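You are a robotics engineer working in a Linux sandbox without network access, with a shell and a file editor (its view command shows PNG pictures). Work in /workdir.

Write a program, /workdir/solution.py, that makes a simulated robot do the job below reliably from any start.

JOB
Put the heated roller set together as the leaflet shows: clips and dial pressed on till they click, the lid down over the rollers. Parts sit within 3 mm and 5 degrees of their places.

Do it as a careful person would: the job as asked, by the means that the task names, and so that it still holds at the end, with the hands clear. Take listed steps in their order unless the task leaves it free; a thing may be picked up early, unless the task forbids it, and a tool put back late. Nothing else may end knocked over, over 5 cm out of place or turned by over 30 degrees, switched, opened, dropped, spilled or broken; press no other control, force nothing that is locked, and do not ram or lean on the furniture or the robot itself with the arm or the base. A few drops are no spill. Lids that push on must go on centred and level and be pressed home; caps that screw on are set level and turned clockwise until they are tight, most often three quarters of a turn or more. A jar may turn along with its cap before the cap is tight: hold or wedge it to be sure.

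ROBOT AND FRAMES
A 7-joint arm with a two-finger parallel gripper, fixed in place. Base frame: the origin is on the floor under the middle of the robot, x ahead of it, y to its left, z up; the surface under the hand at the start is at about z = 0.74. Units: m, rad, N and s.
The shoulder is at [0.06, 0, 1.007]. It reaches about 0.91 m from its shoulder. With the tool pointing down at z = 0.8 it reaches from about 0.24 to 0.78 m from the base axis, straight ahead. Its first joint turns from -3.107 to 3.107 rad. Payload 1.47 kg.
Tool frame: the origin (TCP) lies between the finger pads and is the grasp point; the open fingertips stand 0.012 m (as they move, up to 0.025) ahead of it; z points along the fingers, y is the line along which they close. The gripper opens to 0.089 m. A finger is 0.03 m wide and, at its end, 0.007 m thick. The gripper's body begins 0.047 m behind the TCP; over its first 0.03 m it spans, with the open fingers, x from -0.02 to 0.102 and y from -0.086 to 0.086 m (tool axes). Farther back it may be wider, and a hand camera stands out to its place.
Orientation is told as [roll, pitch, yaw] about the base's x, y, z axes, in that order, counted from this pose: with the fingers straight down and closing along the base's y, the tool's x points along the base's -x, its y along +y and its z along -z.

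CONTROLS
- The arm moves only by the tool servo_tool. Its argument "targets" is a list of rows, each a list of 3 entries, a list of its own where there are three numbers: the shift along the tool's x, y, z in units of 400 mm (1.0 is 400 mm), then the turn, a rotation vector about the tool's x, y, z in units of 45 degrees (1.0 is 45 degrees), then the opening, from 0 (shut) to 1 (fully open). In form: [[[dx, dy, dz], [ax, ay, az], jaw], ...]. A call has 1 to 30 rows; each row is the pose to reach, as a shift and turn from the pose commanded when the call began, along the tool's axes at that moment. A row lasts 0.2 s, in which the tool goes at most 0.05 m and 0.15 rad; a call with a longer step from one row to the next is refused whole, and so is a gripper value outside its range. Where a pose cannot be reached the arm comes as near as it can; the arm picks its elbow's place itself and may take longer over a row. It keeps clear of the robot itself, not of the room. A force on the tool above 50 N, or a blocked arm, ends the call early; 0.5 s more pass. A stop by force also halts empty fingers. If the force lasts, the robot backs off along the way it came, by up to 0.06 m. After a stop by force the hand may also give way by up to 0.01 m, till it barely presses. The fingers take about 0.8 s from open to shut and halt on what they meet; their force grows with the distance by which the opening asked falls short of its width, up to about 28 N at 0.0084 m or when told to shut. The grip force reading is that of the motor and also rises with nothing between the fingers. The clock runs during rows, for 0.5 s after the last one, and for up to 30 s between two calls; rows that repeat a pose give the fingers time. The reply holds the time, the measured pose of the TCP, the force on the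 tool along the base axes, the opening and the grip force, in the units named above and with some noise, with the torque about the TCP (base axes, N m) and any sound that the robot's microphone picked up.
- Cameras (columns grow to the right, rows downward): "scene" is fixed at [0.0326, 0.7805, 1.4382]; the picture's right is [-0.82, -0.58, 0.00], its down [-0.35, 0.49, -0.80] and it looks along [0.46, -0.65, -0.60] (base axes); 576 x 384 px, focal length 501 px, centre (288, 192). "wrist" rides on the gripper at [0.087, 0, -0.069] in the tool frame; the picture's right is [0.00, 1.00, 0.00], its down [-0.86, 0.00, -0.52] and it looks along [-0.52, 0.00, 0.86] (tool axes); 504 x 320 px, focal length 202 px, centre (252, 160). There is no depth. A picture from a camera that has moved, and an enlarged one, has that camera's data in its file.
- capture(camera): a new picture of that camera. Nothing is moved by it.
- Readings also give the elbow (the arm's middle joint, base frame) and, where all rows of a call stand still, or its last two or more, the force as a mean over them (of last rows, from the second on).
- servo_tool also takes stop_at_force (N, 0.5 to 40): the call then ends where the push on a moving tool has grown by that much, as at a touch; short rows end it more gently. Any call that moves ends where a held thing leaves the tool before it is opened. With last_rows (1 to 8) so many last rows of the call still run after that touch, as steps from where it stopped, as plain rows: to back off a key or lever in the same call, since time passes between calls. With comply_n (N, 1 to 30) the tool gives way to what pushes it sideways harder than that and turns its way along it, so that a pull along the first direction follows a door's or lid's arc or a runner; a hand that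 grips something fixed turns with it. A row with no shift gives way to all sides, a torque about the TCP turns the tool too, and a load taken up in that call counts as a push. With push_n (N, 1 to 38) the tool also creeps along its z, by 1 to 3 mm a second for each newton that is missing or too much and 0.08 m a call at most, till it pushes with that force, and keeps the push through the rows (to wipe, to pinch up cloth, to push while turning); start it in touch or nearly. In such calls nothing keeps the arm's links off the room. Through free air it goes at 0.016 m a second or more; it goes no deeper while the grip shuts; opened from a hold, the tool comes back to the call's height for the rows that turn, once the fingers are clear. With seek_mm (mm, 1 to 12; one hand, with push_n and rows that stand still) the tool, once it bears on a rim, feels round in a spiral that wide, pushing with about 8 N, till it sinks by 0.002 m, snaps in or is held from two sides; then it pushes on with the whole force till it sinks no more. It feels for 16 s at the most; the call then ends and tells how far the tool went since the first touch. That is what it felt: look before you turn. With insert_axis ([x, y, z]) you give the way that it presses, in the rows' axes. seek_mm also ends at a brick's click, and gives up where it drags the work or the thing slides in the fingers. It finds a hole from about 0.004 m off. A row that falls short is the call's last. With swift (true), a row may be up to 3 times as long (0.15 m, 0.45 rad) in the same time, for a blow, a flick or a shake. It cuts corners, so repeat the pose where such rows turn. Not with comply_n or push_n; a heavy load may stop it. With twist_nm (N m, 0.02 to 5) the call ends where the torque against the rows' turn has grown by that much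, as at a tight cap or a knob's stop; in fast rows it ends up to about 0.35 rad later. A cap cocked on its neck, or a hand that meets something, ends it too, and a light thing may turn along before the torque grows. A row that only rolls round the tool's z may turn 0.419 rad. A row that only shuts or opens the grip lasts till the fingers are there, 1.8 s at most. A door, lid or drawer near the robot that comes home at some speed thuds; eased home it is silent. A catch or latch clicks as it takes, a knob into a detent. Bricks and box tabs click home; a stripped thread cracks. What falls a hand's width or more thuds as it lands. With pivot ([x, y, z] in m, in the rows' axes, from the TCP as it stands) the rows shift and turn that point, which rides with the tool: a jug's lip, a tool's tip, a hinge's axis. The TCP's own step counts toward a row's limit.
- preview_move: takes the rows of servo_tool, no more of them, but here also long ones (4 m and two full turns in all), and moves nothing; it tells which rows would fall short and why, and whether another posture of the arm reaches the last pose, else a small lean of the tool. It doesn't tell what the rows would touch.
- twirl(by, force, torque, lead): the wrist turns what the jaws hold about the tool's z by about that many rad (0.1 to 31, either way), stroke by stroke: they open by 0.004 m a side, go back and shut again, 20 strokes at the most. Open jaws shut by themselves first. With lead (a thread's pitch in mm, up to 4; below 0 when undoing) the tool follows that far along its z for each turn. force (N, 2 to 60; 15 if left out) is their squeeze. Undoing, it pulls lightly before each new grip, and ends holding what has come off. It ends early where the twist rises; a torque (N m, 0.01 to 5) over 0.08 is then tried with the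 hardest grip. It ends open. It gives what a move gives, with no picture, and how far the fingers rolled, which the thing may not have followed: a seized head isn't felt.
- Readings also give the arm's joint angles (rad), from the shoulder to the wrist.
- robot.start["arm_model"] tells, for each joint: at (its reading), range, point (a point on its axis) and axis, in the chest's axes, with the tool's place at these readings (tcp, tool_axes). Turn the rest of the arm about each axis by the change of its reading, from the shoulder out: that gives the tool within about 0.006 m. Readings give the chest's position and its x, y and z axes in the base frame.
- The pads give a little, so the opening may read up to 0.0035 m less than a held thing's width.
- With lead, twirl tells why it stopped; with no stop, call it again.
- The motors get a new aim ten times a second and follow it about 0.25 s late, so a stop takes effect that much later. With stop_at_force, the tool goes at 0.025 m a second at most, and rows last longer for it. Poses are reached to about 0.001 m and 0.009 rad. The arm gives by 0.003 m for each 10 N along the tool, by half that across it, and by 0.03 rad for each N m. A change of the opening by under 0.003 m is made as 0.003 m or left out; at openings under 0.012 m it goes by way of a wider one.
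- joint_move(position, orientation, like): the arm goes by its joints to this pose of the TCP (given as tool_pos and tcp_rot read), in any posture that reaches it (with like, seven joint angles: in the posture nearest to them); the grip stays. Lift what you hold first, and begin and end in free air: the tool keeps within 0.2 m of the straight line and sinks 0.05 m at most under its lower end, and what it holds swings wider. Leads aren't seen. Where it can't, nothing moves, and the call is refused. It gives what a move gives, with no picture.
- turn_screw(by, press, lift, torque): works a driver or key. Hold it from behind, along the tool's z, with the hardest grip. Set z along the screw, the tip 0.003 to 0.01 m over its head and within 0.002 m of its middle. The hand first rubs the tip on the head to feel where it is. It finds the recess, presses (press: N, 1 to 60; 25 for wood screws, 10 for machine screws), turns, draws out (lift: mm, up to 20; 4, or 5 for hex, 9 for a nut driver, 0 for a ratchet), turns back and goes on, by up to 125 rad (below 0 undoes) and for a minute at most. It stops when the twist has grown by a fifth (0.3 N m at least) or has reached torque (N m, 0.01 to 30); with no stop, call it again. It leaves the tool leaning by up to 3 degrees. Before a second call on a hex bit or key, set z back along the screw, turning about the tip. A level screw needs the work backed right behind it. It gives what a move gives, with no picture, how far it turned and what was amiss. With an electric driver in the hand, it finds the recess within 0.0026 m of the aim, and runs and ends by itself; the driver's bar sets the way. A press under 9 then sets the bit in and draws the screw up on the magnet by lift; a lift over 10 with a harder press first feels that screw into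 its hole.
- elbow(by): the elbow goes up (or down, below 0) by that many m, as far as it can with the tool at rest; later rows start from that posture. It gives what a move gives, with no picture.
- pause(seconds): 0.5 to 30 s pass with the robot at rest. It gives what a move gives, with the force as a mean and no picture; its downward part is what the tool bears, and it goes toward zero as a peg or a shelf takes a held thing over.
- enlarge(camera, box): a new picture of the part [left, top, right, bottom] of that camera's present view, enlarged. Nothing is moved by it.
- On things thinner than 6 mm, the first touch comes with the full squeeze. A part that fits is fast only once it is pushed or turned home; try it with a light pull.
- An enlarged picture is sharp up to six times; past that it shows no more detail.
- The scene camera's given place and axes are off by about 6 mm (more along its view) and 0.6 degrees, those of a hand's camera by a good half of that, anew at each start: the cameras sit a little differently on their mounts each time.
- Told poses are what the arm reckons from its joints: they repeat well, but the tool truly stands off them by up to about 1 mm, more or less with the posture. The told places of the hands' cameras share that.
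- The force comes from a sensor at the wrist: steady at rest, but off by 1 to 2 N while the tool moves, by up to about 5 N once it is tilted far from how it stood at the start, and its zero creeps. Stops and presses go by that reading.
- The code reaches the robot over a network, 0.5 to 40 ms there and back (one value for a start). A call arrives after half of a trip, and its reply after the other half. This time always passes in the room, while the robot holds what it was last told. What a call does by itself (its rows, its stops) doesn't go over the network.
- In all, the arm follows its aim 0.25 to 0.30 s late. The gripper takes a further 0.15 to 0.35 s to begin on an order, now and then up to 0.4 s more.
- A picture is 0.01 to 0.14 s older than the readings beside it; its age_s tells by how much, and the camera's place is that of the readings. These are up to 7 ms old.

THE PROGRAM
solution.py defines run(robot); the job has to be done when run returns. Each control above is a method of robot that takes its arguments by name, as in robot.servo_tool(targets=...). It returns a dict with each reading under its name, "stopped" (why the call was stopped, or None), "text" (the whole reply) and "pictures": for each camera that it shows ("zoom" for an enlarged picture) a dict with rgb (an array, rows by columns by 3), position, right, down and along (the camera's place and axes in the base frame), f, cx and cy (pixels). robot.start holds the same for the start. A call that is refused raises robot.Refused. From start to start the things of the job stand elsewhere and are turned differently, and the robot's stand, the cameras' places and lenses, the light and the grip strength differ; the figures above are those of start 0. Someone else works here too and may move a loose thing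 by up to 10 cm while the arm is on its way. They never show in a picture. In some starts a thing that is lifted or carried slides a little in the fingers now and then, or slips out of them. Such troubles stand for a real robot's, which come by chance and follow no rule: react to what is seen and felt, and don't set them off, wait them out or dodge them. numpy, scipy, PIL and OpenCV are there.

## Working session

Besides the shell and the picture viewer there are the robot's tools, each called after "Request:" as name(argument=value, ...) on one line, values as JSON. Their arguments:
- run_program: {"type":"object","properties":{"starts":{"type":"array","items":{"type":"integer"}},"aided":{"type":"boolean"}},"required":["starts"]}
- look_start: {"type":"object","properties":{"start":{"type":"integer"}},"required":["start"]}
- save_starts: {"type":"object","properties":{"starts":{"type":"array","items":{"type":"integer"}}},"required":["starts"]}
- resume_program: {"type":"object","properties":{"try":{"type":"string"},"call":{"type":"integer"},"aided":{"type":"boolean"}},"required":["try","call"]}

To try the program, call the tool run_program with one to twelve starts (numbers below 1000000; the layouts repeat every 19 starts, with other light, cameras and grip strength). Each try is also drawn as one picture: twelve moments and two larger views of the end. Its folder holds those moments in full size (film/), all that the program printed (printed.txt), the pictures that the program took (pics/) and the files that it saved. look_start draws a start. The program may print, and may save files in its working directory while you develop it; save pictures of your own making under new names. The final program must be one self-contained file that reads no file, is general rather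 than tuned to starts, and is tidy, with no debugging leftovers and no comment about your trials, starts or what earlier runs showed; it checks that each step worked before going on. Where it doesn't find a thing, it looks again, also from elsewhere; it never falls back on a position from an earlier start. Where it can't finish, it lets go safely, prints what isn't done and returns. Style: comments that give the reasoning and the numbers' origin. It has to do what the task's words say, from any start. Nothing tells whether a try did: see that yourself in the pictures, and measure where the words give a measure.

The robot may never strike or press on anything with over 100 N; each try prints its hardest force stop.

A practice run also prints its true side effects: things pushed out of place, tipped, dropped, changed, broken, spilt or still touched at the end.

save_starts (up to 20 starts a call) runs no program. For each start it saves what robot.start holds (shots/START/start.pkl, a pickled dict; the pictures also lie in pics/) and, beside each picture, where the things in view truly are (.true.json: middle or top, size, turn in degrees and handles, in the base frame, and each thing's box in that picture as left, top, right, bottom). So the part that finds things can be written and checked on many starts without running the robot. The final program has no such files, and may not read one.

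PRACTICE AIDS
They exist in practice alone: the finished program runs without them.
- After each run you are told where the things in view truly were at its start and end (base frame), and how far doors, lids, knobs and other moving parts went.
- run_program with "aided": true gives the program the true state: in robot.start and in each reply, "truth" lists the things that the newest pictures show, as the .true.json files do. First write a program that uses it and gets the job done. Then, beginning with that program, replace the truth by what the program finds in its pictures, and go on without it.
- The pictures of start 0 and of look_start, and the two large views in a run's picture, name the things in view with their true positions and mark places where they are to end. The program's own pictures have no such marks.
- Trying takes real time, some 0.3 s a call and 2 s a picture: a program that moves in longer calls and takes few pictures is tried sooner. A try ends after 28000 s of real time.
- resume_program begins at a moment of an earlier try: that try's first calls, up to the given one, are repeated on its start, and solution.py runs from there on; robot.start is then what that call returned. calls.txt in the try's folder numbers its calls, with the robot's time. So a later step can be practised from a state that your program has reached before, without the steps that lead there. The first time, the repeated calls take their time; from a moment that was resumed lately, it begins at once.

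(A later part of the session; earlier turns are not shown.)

```bash
cd /workdir; ls; wc -l src/*.py
```

```text
__pycache__
base.py
build.sh
cal.pkl
debug.py
dev.py
e1.npy
ed.py
exp2.py
exp3.py
exp4.py
exp5.py
exp_data.py
meas.py
meas2.py
meas3.py
meas4.py
meas5.py
mode.txt
obs.pkl
pics
resume.txt
runs
seq39.pkl
seq42.pkl
sets.py
shots
show.sh
solution.py
src
src_v1
src_v2
start0
summ.py
t_all.py
t_asym.py
t_asym2.py
t_bd.py
t_bd2.py
t_bd3.py
t_bd4.py
t_cal.py
t_cov.py
t_find.py
t_g.py
t_g2.py
t_g3.py
t_gap.py
t_lid.py
t_no.py
t_pl.py
t_plan.py
t_roll.py
t_sh.py
t_slips.py
t_st.py
t_tilt.py
t_tr.py
t_x.py
tile.py
    84 src/10_head.py
   245 src/20_arm.py
   322 src/25_things.py
   124 src/30_view.py
   134 src/40_fit.py
   396 src/50_find.py
   182 src/60_scene.py
   153 src/70_plan.py
   313 src/80_job.py
  1953 total
```

```bash
cd /workdir; cat src/10_head.py src/20_arm.py src/25_things.py
```

```text
"""Put the heated roller set together as its leaflet shows."""
import collections
import copy
import functools
import itertools

import cv2
import numpy as np
from scipy.optimize import least_squares
from scipy.spatial.transform import Rotation

rad = np.radians
UP = np.array([0.0, 0.0, 1.0])


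class Trouble(Exception):
    """A step did not go as planned; the caller looks again and starts the step anew."""


# ---------------------------------------------------------------- poses

def unit(v):
    return v / np.maximum(np.linalg.norm(v, axis=-1, keepdims=True), 1e-12)


def turn(v):
    """Rotation matrix of a rotation vector."""
    x, y, z = v
    a = np.sqrt(x * x + y * y + z * z)
    if a < 1e-12:
        return np.eye(3)
    K = np.array([[0, -z, y], [z, 0, -x], [-y, x, 0]]) / a
    return np.eye(3) + np.sin(a) * K + (1 - np.cos(a)) * K @ K


def turn_of(R):
    return Rotation.from_matrix(R).as_rotvec()


def yawed(a):
    return turn((0, 0, a))


def wrap(a):
    return (a + np.pi) % (2 * np.pi) - np.pi


class Pose:
    """A rigid motion: pose(points) carries points over, a @ b chains two; either may be a stack of poses."""

    def __init__(self, p=(0, 0, 0), R=None):
        self.p = np.array(p, float)
        self.R = np.eye(3) if R is None else R

    def __call__(self, points):
        return np.asarray(points) @ self.R.T + self.p

    def __matmul__(self, other):
        return Pose(self.p + (self.R @ other.p[..., None])[..., 0], self.R @ other.R)

    def inv(self):
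        return Pose(-self.R.T @ self.p, self.R.T)

    def local(self, points):
        return (np.asarray(points) - self.p) @ self.R

    def shifted(self, by):
        return Pose(self.p + by, self.R)

    def raised(self, by):
        return self.shifted(by * UP)

    @property
    def yaw(self):
        return np.arctan2(self.R[..., 1, 0], self.R[..., 0, 0])


def stack(poses):
    return Pose(np.reshape([pose.p for pose in poses], (-1, 3)), np.reshape([pose.R for pose in poses], (-1, 3, 3)))


def tool_axes(azimuth, lean):
    """The tool with its camera toward the azimuth, the fingers leaning that way (camera on top) by lean."""
    return yawed(azimuth) @ turn((0, -lean, 0)) @ np.diag([1.0, -1.0, -1.0])


# ---------------------------------------------------------------- the arm

FULL_OPENING = 0.089
HEADROOM = 0.125                                # the tallest thing, the lid on its board, is 0.110 m high
TOOL_AT_ZERO = np.diag([-1.0, 1.0, -1.0])       # the tool's axes at roll = pitch = yaw = 0
CAMERA = Pose((0.087, 0, -0.069),               # the hand camera on the tool: columns right, down, along
              np.array([[0, -0.8544, -0.5196], [1, 0, 0], [0, -0.5196, 0.8544]]))
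LOOK_DOWN = np.arctan2(0.5196, 0.8544)          # the lean at which that camera looks straight down


class Kinematics:
    """The arm model that the robot gives at the start."""

    def __init__(self, start):
        model = start["arm_model"]
        chest = Pose(start["chest position"], np.array(start["chest axes"]).T)
        self.at = np.array(model["at"])
        self.low, self.high = np.array(model["range"]).T
        self.points = chest(model["point"])
        self.axes = unit(np.array(model["axis"]) @ chest.R.T)
        self.tool = chest @ Pose(model["tcp"], Rotation.from_matrix(np.array(model["tool_axes"]).T).as_matrix())
        self.shoulder = self.points[1]

    def forward(self, q):
        """The tool's pose, and a point on each joint's axis with that axis."""
        R, t = np.eye(3), np.zeros(3)
        points, axes = np.empty((7, 3)), np.empty((7, 3))
        for i in range(7):
            points[i], axes[i] = R @ self.points[i] + t, R @ self.axes[i]
            R = R @ turn(self.axes[i] * (q[i] - self.at[i]))
            t = points[i] - R @ self.points[i]
        return Pose(t, R) @ self.tool, points, axes

    def wrist(self, tool):
        """The point of the tool's axis, 0.247 m behind the TCP, that the last joint turns in; from the shoulder."""
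        return tool.p - 0.247 * tool.R[..., 2] - self.shoulder

    def stretch(self, tool):
        """Least distance from the shoulder to the wrist joint, which lies 0.076 m aside of that point."""
        wrist = self.wrist(tool)
        along = (wrist * tool.R[..., 2]).sum(-1)
        return np.hypot(np.sqrt(np.abs((wrist ** 2).sum(-1) - along ** 2)) - 0.076, along)

    def reaches(self, tool):
        """Upper arm and forearm add up to 0.649 m; the elbow is kept from locking and from folding up."""
        return np.abs(self.stretch(tool) - 0.428) < 0.208

    def drawn_in(self, tool):
        """The pose, moved level toward the shoulder as far as it takes to bring it within reach."""
        while self.stretch(tool) > 0.642:
            tool = tool.shifted(-0.002 * unit(self.wrist(tool) * (1, 1, 0)))
        return tool

    def solve(self, tool, spare=0.2):
        """Joint angles for a tool pose, with the elbow up and so many rad to spare at the joints' ends; or None."""
        if self.stretch(tool) > 0.643:
            return None
        wrist = self.wrist(tool)
        q = np.array([np.arctan2(wrist[1], wrist[0]), 0.2, 0, 1.8, 0, 1.2, 0])
        q[6] = np.clip(turn_of(self.forward(q)[0].R.T @ tool.R)[2], -2.7, 2.7)
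        for step in range(70):
            now, points, axes = self.forward(q)
            miss = np.r_[tool.p - now.p, 0.3 * turn_of(tool.R @ now.R.T)]
            if step > 5 and np.linalg.norm(miss) < 3e-4:
                return q
            J = np.vstack([np.cross(axes, now.p - points).T, 0.3 * axes.T])
            back = J.T @ np.linalg.inv(J @ J.T + 1e-4 * np.eye(6))
            dq = back @ miss
            if step < 15:                       # the spare freedom goes into keeping the elbow on top
                dq += (np.eye(7) - back @ J)[:, 2] * -q[2]
            q = np.clip(q + dq * min(1, 0.4 / max(np.abs(dq).max(), 1e-9)), self.low + spare, self.high - spare)
        return None


class Arm:
    """Moves in base-frame poses, on top of the robot's rows."""

    def __init__(self, robot):
        self.robot = robot
        self.kin = Kinematics(robot.start)
        self.clicked = False                    # stays set once a click is heard, till the caller clears it
        self.held = None                        # the thing in the fingers, in tool axes
        self.note(robot.start)
        self.aim = self.pose                    # rows count from the pose last commanded, not the one read
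        self.jaw = self.opening
        self.table = 0.74                       # as told; it is measured along with the camera's mount
        self.headroom = HEADROOM
        self.tare = self.force                  # the force reading in free air
        self.target = self.pose                 # where it last set out for

    def note(self, reply):
        self.pose = Pose(reply["tool_pos"], Rotation.from_euler("xyz", reply["tcp_rot"]).as_matrix() @ TOOL_AT_ZERO)
        self.q = np.array(reply["joint angles"])
        self.opening = reply["opening"]
        self.force = np.array(reply["ft_force"])
        self.stopped = reply["stopped"]
        self.clicked |= any(word in str(reply.get("heard", "")) for word in ("snap", "click"))

    def follow(self, poses, jaw=None, **options):
        """Run through the poses, one a row. False if the robot stopped on the way."""
        if jaw is not None:
            self.jaw = float(np.clip(jaw, 0, FULL_OPENING))
        for first in range(0, len(poses), 30):
            batch = poses[first:first + 30]
            steps = [self.aim.inv() @ pose for pose in batch]
            rows = [[(s.p / 0.4).tolist(), (turn_of(s.R) / rad(45)).tolist(), self.jaw / FULL_OPENING] for s in steps]
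            self.note(self.robot.servo_tool(targets=rows, **options))
            self.aim = self.pose if self.stopped else batch[-1]
            if "left the tool" in str(self.stopped):
                self.drop()
                if not options:                 # nothing was held: the tips came off a thing that they pressed on
                    return self.move(poses[-1], 0.025)
            if self.stopped:
                return False
        return True

    def drop(self):
        """The fingers are found empty."""
        lost, self.held = self.held, None
        if lost:
            raise Trouble(f"the {lost.kind.name} slipped out of the fingers")

    def line(self, goal, step=0.04, start=None):
        """Rows on the straight way to the goal, within the limits of 0.05 m and 0.15 rad a row."""
        start = start or self.aim
        spin = turn_of(start.R.T @ goal.R)
        n = int(max(1, np.ceil(np.linalg.norm(goal.p - start.p) / step), np.ceil(np.linalg.norm(spin) / 0.13)))
        return [Pose(start.p + (goal.p - start.p) * k / n, start.R @ turn(spin * k / n)) for k in range(1, n + 1)]

    def move(self, goal, step=0.04, rest=0, **options):
        return self.follow(self.line(goal, step) + [goal] * rest, **options)

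    def grip(self, opening):
        self.follow([self.aim], jaw=opening)

    def settle(self):
        """A call returns while the tool still creeps, and a picture is older than its readings: wait for rest."""
        for _ in range(4):
            before = self.pose
            self.note(self.robot.pause(seconds=0.5))
            if np.linalg.norm(self.pose.p - before.p) < 0.0007:
                break
        self.aim = self.pose                    # in free air; this takes out what stops and sag have left
        self.tare = self.force

    def at(self, goal):
        """Whether the tool got there; poses are reached to about 1 mm and 0.01 rad."""
        miss = goal.inv() @ self.pose
        return np.linalg.norm(miss.p) < 0.004 and np.linalg.norm(turn_of(miss.R)) < 0.04

    def hover(self, tool):
        """The pose over this one at which the hand, and what it holds, clear all on the table."""
        points = hand_at(tool, 0.02)
        if self.held:
            points = np.vstack([points, tool(self.held.corners())])
        return self.kin.drawn_in(tool.raised(max(0, self.table + self.headroom - points[:, 2].min())))

    def rise(self):
        """Straight up to the height for travel."""
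        goal = self.hover(self.aim)
        if np.linalg.norm(goal.p - self.aim.p) > 0.003:
            rows = [self.kin.drawn_in(row) for row in self.line(goal, 0.025)]
            if not self.follow(rows):
                raise Trouble(f"stopped on the way up ({self.stopped})")

    def lower(self, goal, jaw=None):
        """Over the goal first, then straight down to it through free air, and to rest there."""
        over = Pose((*goal.p[:2], max(self.aim.p[2], goal.p[2])), goal.R)
        rows = self.line(self.kin.drawn_in(over), 0.025) + [self.kin.drawn_in(over)]
        if not self.follow(rows + [self.kin.drawn_in(row) for row in self.line(goal, 0.02, over)], jaw):
            raise Trouble(f"stopped on the way down ({self.stopped})")
        self.settle()
        if not self.at(goal):
            raise Trouble("the arm falls short of the pose")

    def feel(self, goal, force, **options):
        """Over the goal, then down to it slowly till something pushes back. True if nothing did."""
        over = Pose((*goal.p[:2], self.aim.p[2]), goal.R)
        return self.follow(self.line(over) + self.line(goal, 0.004, over), stop_at_force=force, **options)

    def seek(self):
        """What is held bears on a rim: feel round for the hole and sink into it. Returns where the tool would
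        stand without the side load that this leaves; the arm gives by 0.15 mm for each newton of it."""
        self.follow([self.aim] * 2, seek_mm=4, push_n=9, insert_axis=(-UP @ self.aim.R).tolist())
        self.aim = self.pose
        return self.pose.p[:2] + 0.00015 * (self.force - self.tare)[:2]

    def push(self, home, force):
        """Push toward the pose home, harder in stages, till something clicks, the force is reached or the tool
        slides 4 mm past. Returns the greatest force. The arm gives by 0.3 to 1 mm a newton and drifts outward
        by a fifth of that; aiming inward keeps the push straight."""
        way = 0.2 * unit((self.kin.shoulder - home.p) * (1, 1, 0)) - UP
        aim, felt = Pose((*home.p[:2], self.pose.p[2]), home.R), [0]
        while not self.clicked and felt[-1] < force and len(felt) < 14 and self.pose.p[2] > home.p[2] - 0.004:
            aim = aim.shifted(way * max(0.0004 * (force - felt[-1]), 0.002))
            if not self.move(aim, 0.003):
                break
            felt.append((self.force - self.tare)[2])
        self.move(Pose((*home.p[:2], self.pose.p[2]), home.R))
        return max(felt)

    def travel(self, goal, jaw=None):
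        """Go to a goal at travelling height, the way that the tool takes when the joints run evenly: that keeps
        them off their ends. Where this way sags, the tool is led along over it in rows."""
        self.target = goal
        self.rise()
        if jaw is not None and abs(jaw - self.jaw) > 0.001:
            self.grip(jaw)
        q = self.kin.solve(goal)
        if q is None:
            raise Trouble("no posture reaches the pose")
        n = int(np.ceil(max(np.linalg.norm(goal.p - self.aim.p) / 0.03, np.abs(q - self.q).max() / 0.1, 2)))
        way = [self.kin.forward(self.q + (q - self.q) * k / n)[0] for k in range(1, n)]
        over = [self.hover(pose) for pose in way]
        if max(high.p[2] - low.p[2] for high, low in zip(over, way)) > 0.005 or not self.swing(goal, q):
            rows = [self.aim]
            for pose in over + [goal]:
                rows += self.line(pose, 0.048, rows[-1])
            if not self.follow(rows[1:]):
                raise Trouble(f"stopped on the way ({self.stopped})")
            if np.abs(self.q - q).max() > 0.8:  # the elbow has wandered; by its joints the tool may sag 0.05 m
                high = self.kin.drawn_in(goal.raised(0.06))
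                self.move(high)
                self.swing(high, q)
                self.move(goal)
        if not self.at(goal):
            self.settle()
            if not (self.move(goal, rest=1) and self.at(goal)):
                raise Trouble("the arm falls short of the pose")

    def swing(self, goal, q):
        """Go by the joints, into the posture nearest to q. False if the robot declines."""
        angles = Rotation.from_matrix(goal.R @ TOOL_AT_ZERO).as_euler("xyz")
        try:
            self.note(self.robot.joint_move(position=goal.p.tolist(), orientation=angles.tolist(), like=q.tolist()))
        except self.robot.Refused:
            return False
        self.aim = self.pose if self.stopped else goal
        if "left the tool" in str(self.stopped):
            self.drop()
        elif self.stopped:
            raise Trouble(f"stopped on the way ({self.stopped})")
        return not self.stopped


# ---------------------------------------------------------------- the things, as measured in close pictures
# A part's frame has its origin in the middle of its foot and z up its axis. A clip's gap faces its -y, the
# dial's pointer its +y. The warmer's origin lies on the table under the middle of its plate, with +y toward
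# its back. The leaflet has gaps to the front and the pointer to the back: every part takes the warmer's yaw.

BOARD_HALVES = ((0.155, 0.135), (0.11, 0.135))  # the two boards that most of the parts lie on
BOARD, RIM = 0.008, 0.002                       # their thickness, and what their rim adds
DECK, PLATE, POST_TOP = 0.038, 0.046, 0.092     # heights on the warmer
PLATE_HALF = (0.117, 0.066)
PLATE_BOX = ((-0.117, -0.066, 0), (0.117, 0.066, PLATE))
POSTS = [(x, 0.034, 0.011) for x in (-0.078, 0, 0.078)] + [(x, -0.034, 0.008) for x in (-0.087, -0.029, 0.029, 0.087)]
BODY = ((-0.125, -0.118, 0), (0.125, 0.073, DECK))
SPINDLE = np.array([0.085, -0.094, DECK])
SPINDLE_LENGTH = 0.009
DOTS = np.array([SPINDLE + (-0.0167 * np.sin(a), 0.0167 * np.cos(a), 0.0006) for a in rad(40) * np.arange(-3, 4)])
FLANGE = 0.004                                  # a roller's foot, on which its clip comes to rest
HALF_GAP = rad(51)
LID_HALF, LID_TOP = (0.121, 0.070), 0.080
SPACING = 0.002                                 # between the points of an outline


def arc(radius, z, half=np.pi, at=(0, 0)):
    """Points and tangents of a circle, or of the part within half of the +y direction."""
    n = max(12, int(2 * half * radius / SPACING))
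    a = half * (2 * (np.arange(n) + 0.5) / n - 1)
    points = np.c_[at[0] + radius * np.sin(a), at[1] + radius * np.cos(a), np.full(n, z)]
    return np.hstack([points, np.c_[np.cos(a), -np.sin(a), np.zeros(n)]])


def segment(a, b, spacing=SPACING):
    a, b = np.array(a, float), np.array(b, float)
    n = max(2, int(np.linalg.norm(b - a) / spacing))
    return np.hstack([a + (b - a) * (np.arange(n)[:, None] + 0.5) / n, np.tile(unit(b - a), (n, 1))])


def rectangle(half, z):
    """A level rectangle's sides, without the rounded corners."""
    x, y = half
    return np.vstack([segment((-x + 0.005, s * y, z), (x - 0.005, s * y, z), 0.004) for s in (-1, 1)]
                     + [segment((s * x, -y + 0.005, z), (s * x, y - 0.005, z), 0.004) for s in (-1, 1)])


def ring(radius, z, n=24):
    a = np.arange(n) * 2 * np.pi / n
    return np.c_[radius * np.cos(a), radius * np.sin(a), np.full(n, z)]


def box_corners(low, high):
    return np.array(list(itertools.product(*zip(low, high))), float)


def box_distance(points, low, high):
    d = np.maximum(np.asarray(low) - points, points - np.asarray(high))
    x, y, z = np.moveaxis(d, -1, 0)
    return np.linalg.norm(np.maximum(d, 0), axis=-1) + np.minimum(np.maximum(np.maximum(x, y), z), 0)


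def cylinder_distance(points, radius, z0, z1):
    out = np.hypot(points[..., 0], points[..., 1]) - radius
    over = np.maximum(z0 - points[..., 2], points[..., 2] - z1)
    return np.hypot(np.maximum(out, 0), np.maximum(over, 0)) + np.minimum(np.maximum(out, over), 0)


def through_tube(points, eye, radius):
    """Where the lines from the points (0) to the eye (1) enter and leave an endless tube round z."""
    d = eye - points
    a = np.maximum((d[:, :2] ** 2).sum(1), 1e-12)
    b = (points[:, :2] * d[:, :2]).sum(1)
    root = b * b - a * ((points[:, :2] ** 2).sum(1) - radius ** 2)
    half = np.sqrt(np.maximum(root, 0))
    return np.where(root > 0, (-b - half) / a, 9), np.where(root > 0, (-b + half) / a, 9)


def through_slab(start, end, low, high):
    d = np.where(np.abs(end - start) < 1e-9, 1e-9, end - start)
    a, b = (low - start) / d, (high - start) / d
    return np.minimum(a, b), np.maximum(a, b)


class Kind:
    """A shape turned about z: solids (radius, from z, to z), with the edges that show on it."""
    colour = None
    wall = (0, 0)                               # the stretch of z that fingers can hold
    half_arc = np.pi
    twins = [Pose()]                            # the ways to turn it that serve as well

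    def __init__(self, name, solids, edges):
        self.name, self.solids, self.edges = name, solids, np.vstack(edges)
        self.radius = solids[0][0] if solids else 0
        self.height = max([s[2] for s in solids], default=0)
        self.extent = np.hypot(self.radius + 0.003, self.height / 2)       # no point lies farther from the middle
        self.pieces = [np.vstack([ring(r, a), ring(r, b)]) for r, a, b in solids]
        self.over = Pose((0, 0, self.height), turn((0, np.pi, 0)))          # turns it end for end

    def corners(self):
        """Points whose hull holds all of it."""
        return np.vstack(self.pieces)

    def outline(self, eye):
        """Edges as rows of point and tangent, with the two lines where the wall turns away from the eye."""
        rows = [self.edges]
        distance = np.hypot(eye[0], eye[1])
        if self.wall[1] and distance > self.radius * 1.5:
            for side in (-1, 1):
                a = wrap(np.arctan2(eye[0], eye[1]) + side * np.arccos(self.radius / distance))
                if abs(a) <= self.half_arc:
                    x, y = self.radius * np.sin(a), self.radius * np.cos(a)
                    rows.append(segment((x, y, self.wall[0]), (x, y, self.wall[1])))
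        return np.vstack(rows)

    def hides(self, points, eye):
        """Which points it hides from the eye; it counts as 0.2 mm smaller, so as not to hide its own skin."""
        hidden = np.zeros(len(points), bool)
        for radius, z0, z1 in self.solids:
            a, b = through_tube(points, eye, radius - 0.0002)
            c, d = through_slab(points[:, 2], eye[2], z0 + 0.0002, z1 - 0.0002)
            hidden |= np.maximum(np.maximum(a, c), 0) < np.minimum(np.minimum(b, d), 1)
        return hidden

    def distance(self, points):
        return np.min([cylinder_distance(points, *solid) for solid in self.solids], 0)


class Roller(Kind):
    def __init__(self, name, radius, disc, colour):
        super().__init__(name, [(radius, 0, 0.058), (radius - 0.002, 0, 0.060), (radius + 0.003, 0, FLANGE)],
                         [arc(disc, 0.060), arc(radius - 0.002, 0.060), arc(radius, 0.058), arc(radius, FLANGE)])
        self.colour, self.wall = colour, (FLANGE, 0.058)
        self.pieces = [np.vstack([ring(radius, FLANGE), ring(radius, 0.058), ring(radius - 0.002, 0.060)])]
        self.corners = np.vstack(self.pieces + [ring(radius + 0.003, 0)])
        self.twins = [Pose(R=yawed(a)) for a in rad(np.arange(0, 360, 15))]
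        self.disc = ring(disc, 0.060)           # white, so it is no part of the coloured silhouette
        self.crown = ring((disc + radius) / 2, 0.059)       # the coloured ring round it


class Clip(Kind):
    """Its two ends look alike, but it clicks with only one of them down. Till one end has been tried, either will
    do; after that the clip is of the kind .tried, whose frame has the other end for its foot."""

    def __init__(self, name, radius, colour):
        length, inner = 0.044, radius - 0.0026
        self.half_arc = half = np.pi - HALF_GAP
        lips = [(s * r * np.sin(half), r * np.cos(half)) for s in (-1, 1) for r in (inner, radius)]
        super().__init__(name, [(radius, 0, length)],
                         [arc(r, z, half) for r in (inner, radius) for z in (0, length)]
                         + [segment((x, y, 0), (x, y, length)) for x, y in lips])
        self.colour, self.wall = colour, (0, length)
        a = np.linspace(-half, half, 13)
        self.pieces = [np.array([(r * np.sin(b), r * np.cos(b), z) for b in a[k:k + 2] for r in (inner, radius)
                                 for z in (0, length)]) for k in range(12)]
        self.tried = copy.copy(self)
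        self.twins = [Pose(), self.over]

    def hides(self, points, eye):
        hidden = np.zeros(len(points), bool)
        for radius in (self.radius - 0.0004, self.radius - 0.0022):
            for t in through_tube(points, eye, radius):
                x, y, z = (points + t[:, None] * (eye - points)).T
                hidden |= ((t > 0) & (t < 1) & (z > 0.0002) & (z < self.height - 0.0002)
                           & (np.abs(np.arctan2(x, y)) < self.half_arc - 0.02))
        return hidden

    def distance(self, points):
        return np.maximum(super().distance(points), -self.radius * np.cos(HALF_GAP) - points[..., 1])


class Lid(Kind):
    """Held by its knob, which is the turned solid; the box is see-through and hides nothing."""

    def __init__(self):
        outer, inner = rectangle((0.1204, 0.0694), 0.0796), rectangle((0.1175, 0.0665), 0.0766)     # the top's edges
        super().__init__("lid", [(0.012, LID_TOP, 0.102)], [outer, inner, arc(0.0118, 0.102)])
        self.wall = (LID_TOP, 0.102)
        self.box = ((-LID_HALF[0], -LID_HALF[1], 0), LID_HALF + (LID_TOP,))
        self.pieces.append(box_corners(*self.box))
        self.twins = [Pose(), Pose(R=yawed(np.pi))]
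        self.extent = 0.15
        self.feet = rectangle((0.118, 0.0673), 0), rectangle(LID_HALF, 0)

    def outline(self, eye):
        """Of each wall's foot, the edge on the eye's side shows."""
        rows = [super().outline(eye)]
        for foot, side in zip(self.feet, (-1, 1)):
            outward = np.sign(foot[:, :2]) * (1 - np.abs(foot[:, 3:5]))
            rows.append(foot[side * ((eye[:2] - foot[:, :2]) * outward).sum(1) > 0.01])
        return np.vstack(rows)

    def distance(self, points):
        return np.minimum(super().distance(points), box_distance(points, *self.box))


class Dial(Kind):
    def __init__(self):
        super().__init__("dial", [(0.013, 0, 0.0165), (0.0115, 0, 0.018)],
                         [arc(0.0115, 0.018), arc(0.013, 0.0165), arc(0.013, 0)]
                         + [segment((x, 0.0035, 0.0182), (x, 0.0105, 0.0182), 0.0007) for x in (-0.0006, 0.0006)])
        self.wall = (0, 0.0165)


class Warmer(Kind):
    """The base with its posts, and with the parts that sit on it (things in its own frame)."""

    def __init__(self, fitted=()):
        super().__init__("warmer", [], [rectangle(PLATE_HALF, PLATE - 0.0005)])
        self.pieces = [box_corners(*BODY), box_corners(*PLATE_BOX)]
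        self.members = list(fitted)
        for x, y, r in POSTS:
            post = Kind("post", [(r, PLATE, POST_TOP - 0.002), (r - 0.002, PLATE, POST_TOP)], [arc(r - 0.002, POST_TOP)])
            self.members.append(Thing(post, Pose((x, y, 0))))

    def outline(self, eye):
        rows = [self.edges]
        for thing in self.members:
            own = thing.kind.outline(thing.pose.local(eye))
            rows.append(np.hstack([thing.pose(own[:, :3]), own[:, 3:] @ thing.pose.R.T]))
        return np.vstack(rows)

    def hides(self, points, eye):
        return np.any([thing.hides(points, eye) for thing in self.members], 0)

    def distance(self, points):
        return np.min([box_distance(points, *BODY), box_distance(points, *PLATE_BOX)]
                      + [thing.distance(points) for thing in self.members], 0)


DIAL, LID = Dial(), Lid()
LARGE_ROLLER = Roller("large roller", 0.018, 0.011, "purple")
SMALL_ROLLER = Roller("small roller", 0.013, 0.008, "pink")
LARGE_CLIP = Clip("large clip", 0.0209, "purple")
SMALL_CLIP = Clip("small clip", 0.0159, "pink")


class Seat:
    """Where a part belongs, in the warmer's frame. It meets its post, spindle or roller at the height mouth."""

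    def __init__(self, kind, at, mouth, clicks=False):
        self.kind, self.pose, self.mouth, self.clicks = kind, Pose(at), mouth, clicks

    def takes(self, kind):
        return kind.name == self.kind.name


STEPS = [[Seat(DIAL, SPINDLE + 0.001 * UP, DECK + SPINDLE_LENGTH, True)],       # in the leaflet's order
         [Seat(LARGE_ROLLER if y > 0 else SMALL_ROLLER, (x, y, PLATE), POST_TOP) for x, y, _ in POSTS],
         [Seat(LARGE_CLIP if y > 0 else SMALL_CLIP, (x, y, PLATE + FLANGE), PLATE + 0.060, True) for x, y, _ in POSTS],
         [Seat(LID, (0, 0, DECK), PLATE + 0.060)]]
_, ROLLER_SEATS, CLIP_SEATS, _ = STEPS


class Thing:
    """A kind at a pose."""

    def __init__(self, kind, pose, quality=1.0):
        self.kind, self.pose, self.quality, self.support = kind, pose, quality, 0

    @property
    def middle(self):
        return self.pose((0, 0, self.kind.height / 2))

    @property
    def stance(self):
        """1 on its foot, -1 on its head, 0 lying."""
        return int(np.sign(self.pose.R[2, 2])) * (abs(self.pose.R[2, 2]) > np.cos(rad(30)))

    def corners(self):
        return self.pose(self.kind.corners)

    def distance(self, points):
        return self.kind.distance(self.pose.local(points))

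    def hides(self, points, eye):
        return self.kind.hides(self.pose.local(points), self.pose.local(eye))


BARE_WARMER = Warmer()


# ---------------------------------------------------------------- the hand

PAD_HALF, PAD_LENGTH = 0.0155, 0.040


def fingertip(opening):
    """How far the fingertips stand ahead of the TCP: they swing on links of 0.0575 m."""
    return 0.025 - 0.0575 + np.sqrt(0.0575 ** 2 - ((opening - 0.016) / 2) ** 2)


def finger_boxes(opening):
    """Pad, backing, joint and knuckles of both fingers, in tool axes."""
    t, y = fingertip(opening), opening / 2
    one = [(PAD_HALF, y, y + 0.007, t - PAD_LENGTH, t), (0.008, y, y + 0.0135, t - PAD_LENGTH, t - 0.008),
           (0.015, y, y + 0.016, t - 0.052, t - PAD_LENGTH), (0.015, min(y, 0.014), y + 0.030, t - 0.066, t - 0.050),
           (0.008, y, y + 0.047, t - 0.090, t - 0.060)]
    return [((-x, min(s * a, s * b), z0), (x, max(s * a, s * b), z1)) for x, a, b, z0, z1 in one for s in (-1, 1)]


PALM = ((-0.024, -0.051, -0.080), (0.024, 0.051, -0.047))
BODY_BOXES = [PALM, ((-0.038, -0.051, -0.150), (0.038, 0.051, -0.080)),
              ((-0.057, -0.028, -0.120), (-0.030, 0.028, -0.082)),       # the box on the back of the hand
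              ((0.072, -0.015, -0.098), (0.108, 0.015, -0.060)),         # the camera and its bracket
              ((0.035, -0.006, -0.125), (0.080, 0.006, -0.085)),
              ((-0.040, -0.040, -0.290), (0.040, 0.040, -0.150))]


def skin(box, step):
    """Points all over a box's faces."""
    low, high = np.array(box)
    points = np.array(list(itertools.product(*[np.linspace(a, b, int(np.ceil((b - a) / step)) + 1) for a, b in zip(low, high)])))
    return points[((points == low) | (points == high)).any(1)]


@functools.lru_cache(None)
def hand_skin(millimetres):
    """Points on the whole hand at that opening, in tool axes."""
    return np.vstack([skin(box, 0.007) for box in finger_boxes(millimetres / 1000)] + [skin(box, 0.016) for box in BODY_BOXES])


def hand_at(tool, opening):
    return tool(hand_skin(round(opening * 1000)))
```

```bash
cd /workdir; cat src/30_view.py src/40_fit.py
```

```text
# ---------------------------------------------------------------- pictures

def sample(image, pixels, how=cv2.INTER_LINEAR):
    """The image at an array of pixels; 0 outside of it."""
    pixels = np.asarray(pixels, np.float32)
    flat = pixels.reshape(-1, 2)
    rows = np.zeros((-(-len(flat) // 1000) or 1, 1000, 2), np.float32)
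    rows.reshape(-1, 2)[:len(flat)] = np.clip(flat, -100, 10000)
    out = cv2.remap(image, rows, None, how)
    return out.reshape((-1,) + image.shape[2:])[:len(flat)].reshape(pixels.shape[:-1] + image.shape[2:])


def fill(mask, pixels, value):
    """Fill the convex hull of the pixels."""
    cv2.fillConvexPoly(mask, cv2.convexHull(np.round(np.clip(pixels, -20000, 20000) * 16).astype(np.int32)), value, shift=4)


def grow(mask, pixels):
    size = 2 * int(round(pixels)) + 1
    return cv2.dilate(mask.astype(np.uint8), cv2.getStructuringElement(cv2.MORPH_ELLIPSE, (size, size)))


def contrast(change):
    """The size of a change of colour. Hue counts double: shadows have none."""
    grey = change.mean(-1, keepdims=True)
    return np.sqrt(grey[..., 0] ** 2 + 4 * ((change - grey) ** 2).sum(-1))


class View:
    """A picture with its camera. Pixel coordinates are array indices."""

    def __init__(self, rgb, told, f, centre, mount, opening):
        self.rgb, self.told, self.f, self.centre, self.opening = rgb, told, f, np.array(centre), opening
        self.size = np.array(rgb.shape[1::-1])
        self.tool = told @ CAMERA.inv()
        self.smooth = cv2.GaussianBlur(rgb.astype(np.float32), (0, 0), 0.7)
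        logs = np.log(self.smooth + 10)         # the 10 keeps the grain of dark places from counting as colour
        self.chroma = logs[..., ::2] - logs[..., 1:2]       # red and blue, each against green
        self.grain = np.median(contrast(self.smooth[::4, 2::4] - self.smooth[::4, :-2:4])) * 0.8
        self.remount(mount)

    def remount(self, mount):
        """Set the camera's true place, and mark the pixels that the hand leaves open."""
        self.camera = self.told @ mount
        hand = np.zeros(self.rgb.shape[:2], np.uint8)
        for box in finger_boxes(self.opening) + [((-0.024, -0.051, -0.056), PALM[1])]:
            fill(hand, self.project(self.tool(box_corners(*box))), 1)
        self.open = grow(hand, 0.0007 * self.scale(self.tool.p)) == 0

    def project(self, points):
        d = self.camera.local(points)
        return self.centre + self.f * d[..., :2] / np.maximum(d[..., 2:], 1e-3)

    def onto(self, pixels, z):
        """Where the pixels' rays meet the level z."""
        xy = (np.asarray(pixels, float) - self.centre) / self.f
        rays = np.concatenate([xy, np.ones_like(xy[..., :1])], -1) @ self.camera.R.T
        return self.camera.p + rays * (z - self.camera.p[2]) / np.minimum(rays[..., 2:], -1e-3)

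    def inside(self, pixels, rim=0):
        return ((pixels >= rim) & (pixels <= self.size - 1 - rim)).all(-1)

    def sees(self, pixels):
        return sample(self.open.astype(np.uint8), pixels, cv2.INTER_NEAREST) > 0

    def scale(self, point):
        """Pixels to a metre at that point."""
        return self.f / max(self.camera.local(point)[2], 1e-3)


def stitch(tiles):
    """Join two rows of two tiles. Each has an exposure of its own, so they are matched along the seams."""
    (a, b), (c, d) = [[t.astype(np.float32) + 1 for t in row] for row in tiles]

    def ratio(one, other):
        return np.median(one.mean(0) / other.mean(0), axis=0)

    b *= ratio(a[:, -2:].swapaxes(0, 1), b[:, :2].swapaxes(0, 1))
    c *= ratio(a[-2:], c[:2])
    d *= np.sqrt(ratio(b[-2:], d[:2]) * ratio(c[:, -2:].swapaxes(0, 1), d[:, :2].swapaxes(0, 1)))
    return np.vstack([np.hstack([a, b]), np.hstack([c, d])]) - 1


class Eye:
    """The hand camera."""

    def __init__(self, arm):
        self.arm = arm
        self.mount = Pose()                     # how the camera truly sits, from where it is told to
        first = arm.robot.start["pictures"]["wrist"]
        self.f, self.centre = first["f"], np.array([first["cx"], first["cy"]])
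        self.size = np.array(first["rgb"].shape[1::-1])

    def view(self, rgb, picture):
        axes = Rotation.from_matrix(np.array([picture["right"], picture["down"], picture["along"]]).T).as_matrix()
        return View(rgb, Pose(picture["position"], axes), picture["f"], (picture["cx"] - 0.5, picture["cy"] - 0.5),
                    self.mount, self.arm.opening)

    def enlarged(self, corner, size):
        box = [int(v) for v in np.r_[corner, corner + size]]
        return self.arm.robot.enlarge(camera="wrist", box=box)["pictures"]["zoom"]

    def doubled(self):
        """The whole field at twice the resolution, from four enlargements."""
        self.arm.settle()
        half = self.size // 2
        tiles = [[self.enlarged(half * (i, j), half) for i in (0, 1)] for j in (0, 1)]
        return self.view(stitch([[t["rgb"] for t in row] for row in tiles]), tiles[0][0])

    def close(self, points):
        """The largest enlargement (sharp up to six times) that holds the points."""
        self.arm.settle()
        d = (self.arm.pose @ CAMERA @ self.mount).local(points)
        pixels = np.clip(self.centre + self.f * d[:, :2] / np.maximum(d[:, 2:], 1e-3), 0, self.size)
        low, high = pixels.min(0), pixels.max(0)
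        size = np.round(self.size * np.clip(((high - low) / self.size).max(), 1 / 6, 1))
        picture = self.enlarged(np.round(np.clip((low + high - size) / 2, 0, self.size - size)), size)
        return self.view(picture["rgb"], picture)


def cube(centre, half):
    return np.asarray(centre) + np.array(list(itertools.product((-1, 1), repeat=3))) * half


# ---------------------------------------------------------------- fitting shapes to pictures

def colour_masks(view, white):
    """Pink and purple pixels. Against the warmer's white plate, red + 0.6 blue (each the log of its share of
    green) is about 0 on wood, boards and greys in warm or cool light, 0.24 on the pale pink clips and more on
    the other parts; purple has more blue than red, pink less."""
    red, blue = np.moveaxis(view.chroma - white, -1, 0)
    tint = red + 0.6 * blue
    coloured = (tint > 0.125) & (red > 0.06) & (view.smooth.max(-1) > 28) & view.open
    purple = blue - red > 0.06
    return {"pink": coloured & ~purple, "purple": coloured & purple, "tint": tint}


def silhouette(thing, view, corner=(0, 0), size=None):
    """The thing's mask in the view, or in a window of it; of a roller, the coloured part."""
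    mask = np.zeros((view.size if size is None else size)[::-1], np.uint8)
    for piece in thing.kind.pieces:
        fill(mask, view.project(thing.pose(piece)) - corner, 1)
    if isinstance(thing.kind, Roller) and thing.pose.local(view.camera.p)[2] > thing.kind.height:
        fill(mask, view.project(thing.pose(thing.kind.disc)) - corner, 0)
    return mask


def visible_outline(thing, view, others=()):
    """The outline's points that the view shows: in the thing's frame, as pixels, and their normals."""
    eye = view.camera.p
    rows = thing.kind.outline(thing.pose.local(eye))
    points = thing.pose(rows[:, :3])
    pixels = view.project(points)
    keep = view.sees(pixels) & view.inside(pixels, 3) & ~thing.hides(points, eye)
    for other in others:
        keep &= ~other.hides(points, eye)
    along = unit(view.project(points + 1e-4 * rows[:, 3:] @ thing.pose.R.T) - pixels)
    return rows[keep, :3], pixels[keep], along[keep, ::-1] * (-1, 1)


def edge_strength(view, pixels, normals, offsets):
    """Contrast across the line at these offsets along each normal; 1 is the least that counts as an edge."""
    steps = np.r_[offsets[0] - 1, offsets[0] - 0.5, offsets, offsets[-1] + 0.5, offsets[-1] + 1]
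    where = pixels[:, None] + steps[None, :, None] * normals[:, None]
    aside = (normals[:, ::-1] * (-1, 1))[:, None]
    profile = sum(sample(view.smooth, where + k * aside) for k in (-2, -1, 0, 1, 2)) / 5
    least = np.maximum(0.025 * (profile.mean((1, 2))[:, None] + 40), 2 * view.grain)
    return contrast(profile[:, 4:] - profile[:, :-4]) / least


def find_edges(view, pixels, normals, reach):
    """For each pixel the offset of the likeliest edge within reach along its normal, and whether there is one."""
    n = int(np.ceil(reach * 2)) + 1
    offsets = np.arange(-n, n + 1) / 2
    strength = edge_strength(view, pixels, normals, offsets)
    before, here, after = strength[:, :-2], strength[:, 1:-1], strength[:, 2:]
    tops = np.where((here >= before) & (here >= after) & (here > 1), here, 0)
    best = (np.sqrt(tops) * np.exp(-0.5 * (offsets[1:-1] / reach) ** 2)).argmax(1)
    a, b, c, found = (x[np.arange(len(best)), best] for x in (before, here, after, tops))
    return offsets[1:-1][best] + 0.25 * (a - c) / np.minimum(a - 2 * b + c, -1e-9), found > 0


def find_borders(thing, view, mask, pixels, normals, reach):
    """Like find_edges, but only where the silhouette ends, and in a colour mask: slower to mislead."""
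    own = silhouette(thing, view)
    step = max(1.5, 0.0008 * view.scale(thing.middle))
    side = (sample(own, pixels - step * normals, cv2.INTER_NEAREST).astype(int)
            - sample(own, pixels + step * normals, cv2.INTER_NEAREST))
    offsets = np.arange(-int(reach) - 2, int(reach) + 3)
    where = pixels[:, None] + offsets[None, :, None] * normals[:, None]
    profile = sample(mask.astype(np.float32), where)
    fall = (profile[:, :-2] - profile[:, 2:]) * side[:, None] * view.sees(where[:, 2:]) * view.sees(where[:, :-2])
    best = (fall * np.exp(-0.5 * (offsets[1:-1] / reach) ** 2)).argmax(1)
    return offsets[1:-1][best].astype(float), fall[np.arange(len(best)), best] > 0.6


def fit(thing, views, spread, reaches, others=(), masks=None, axes=np.eye(3), expected=None):
    """Move the thing till its outline lies on the edges in the views.

    spread is how far it may be from the expected pose (else its present one): three shifts and three turns about
    its middle, along the given axes. reaches are the search widths of the rounds, in m; with masks, the rounds
    wider than 2 mm go by the colour's border. The support is the number of outline points that have found their
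    edge, and the quality their share.
    """
    expected = Thing(thing.kind, expected or thing.pose)
    thing = Thing(thing.kind, thing.pose, 0.0)
    frame = np.kron(np.eye(2), axes)
    stiffness = frame @ np.diag(1 / np.asarray(spread, float) ** 2) @ frame.T
    for reach in reaches:
        matches, shown = [], 0
        for k, view in enumerate(views):
            points, pixels, normals = visible_outline(thing, view, others)
            if len(points) < 5:
                continue
            scale = view.scale(thing.middle)
            if masks and reach > 0.002:
                offsets, found = find_borders(thing, view, masks[k], pixels, normals, reach * scale)
            else:
                offsets, found = find_edges(view, pixels, normals, max(1.5, reach * scale))
            noise = np.hypot(0.5, 0.0002 * scale)           # half a pixel, and 0.2 mm for shape and calibration
            matches.append((view, points[found], (pixels + offsets[:, None] * normals)[found], normals[found],
                            noise, max(noise, 0.3 * reach * scale)))
            shown += len(points)
        for _ in range(4):
            middle = thing.middle
            H = stiffness.copy()
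            g = stiffness @ np.r_[expected.middle - middle, turn_of(expected.pose.R @ thing.pose.R.T)]
            agreeing = 0
            for view, points, edges, normals, noise, slack in matches:
                world = thing.pose(points)
                d = view.camera.local(world)
                miss = ((edges - view.project(world)) * normals).sum(1)
                pull = np.c_[normals, -(normals * d[:, :2]).sum(1) / d[:, 2]] * view.f / d[:, 2:] @ view.camera.R.T
                J = np.hstack([pull, np.cross(world - middle, pull)])
                weight = 0.25 / noise ** 2 / (1 + (miss / slack) ** 2) ** 2     # neighbours share their errors
                H += J.T @ (J * weight[:, None])
                g += J.T @ (weight * miss)
                agreeing += (np.abs(miss) < 1.6 * noise).sum()
            step = np.linalg.solve(H, g)
            spin = turn(step[3:])
            thing.pose = Pose(middle + step[:3] + spin @ (thing.pose.p - middle), spin @ thing.pose.R)
        thing.quality, thing.support = agreeing / max(shown, 20), agreeing
    return thing


def level_grid(low, high, step, z):
    x, y = np.meshgrid(np.arange(low[0], high[0], step), np.arange(low[1], high[1], step), indexing="ij")
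    return np.dstack([x, y, np.full_like(x, z)])


def blobs(mask):
    """Pixels (column, row) of each connected patch."""
    count, labels, stats, _ = cv2.connectedComponentsWithStats(mask.astype(np.uint8))
    for k in range(1, count):
        left, top, width, height, _ = stats[k]
        yield np.argwhere(labels[top:top + height, left:left + width] == k)[:, ::-1] + (left, top)
```

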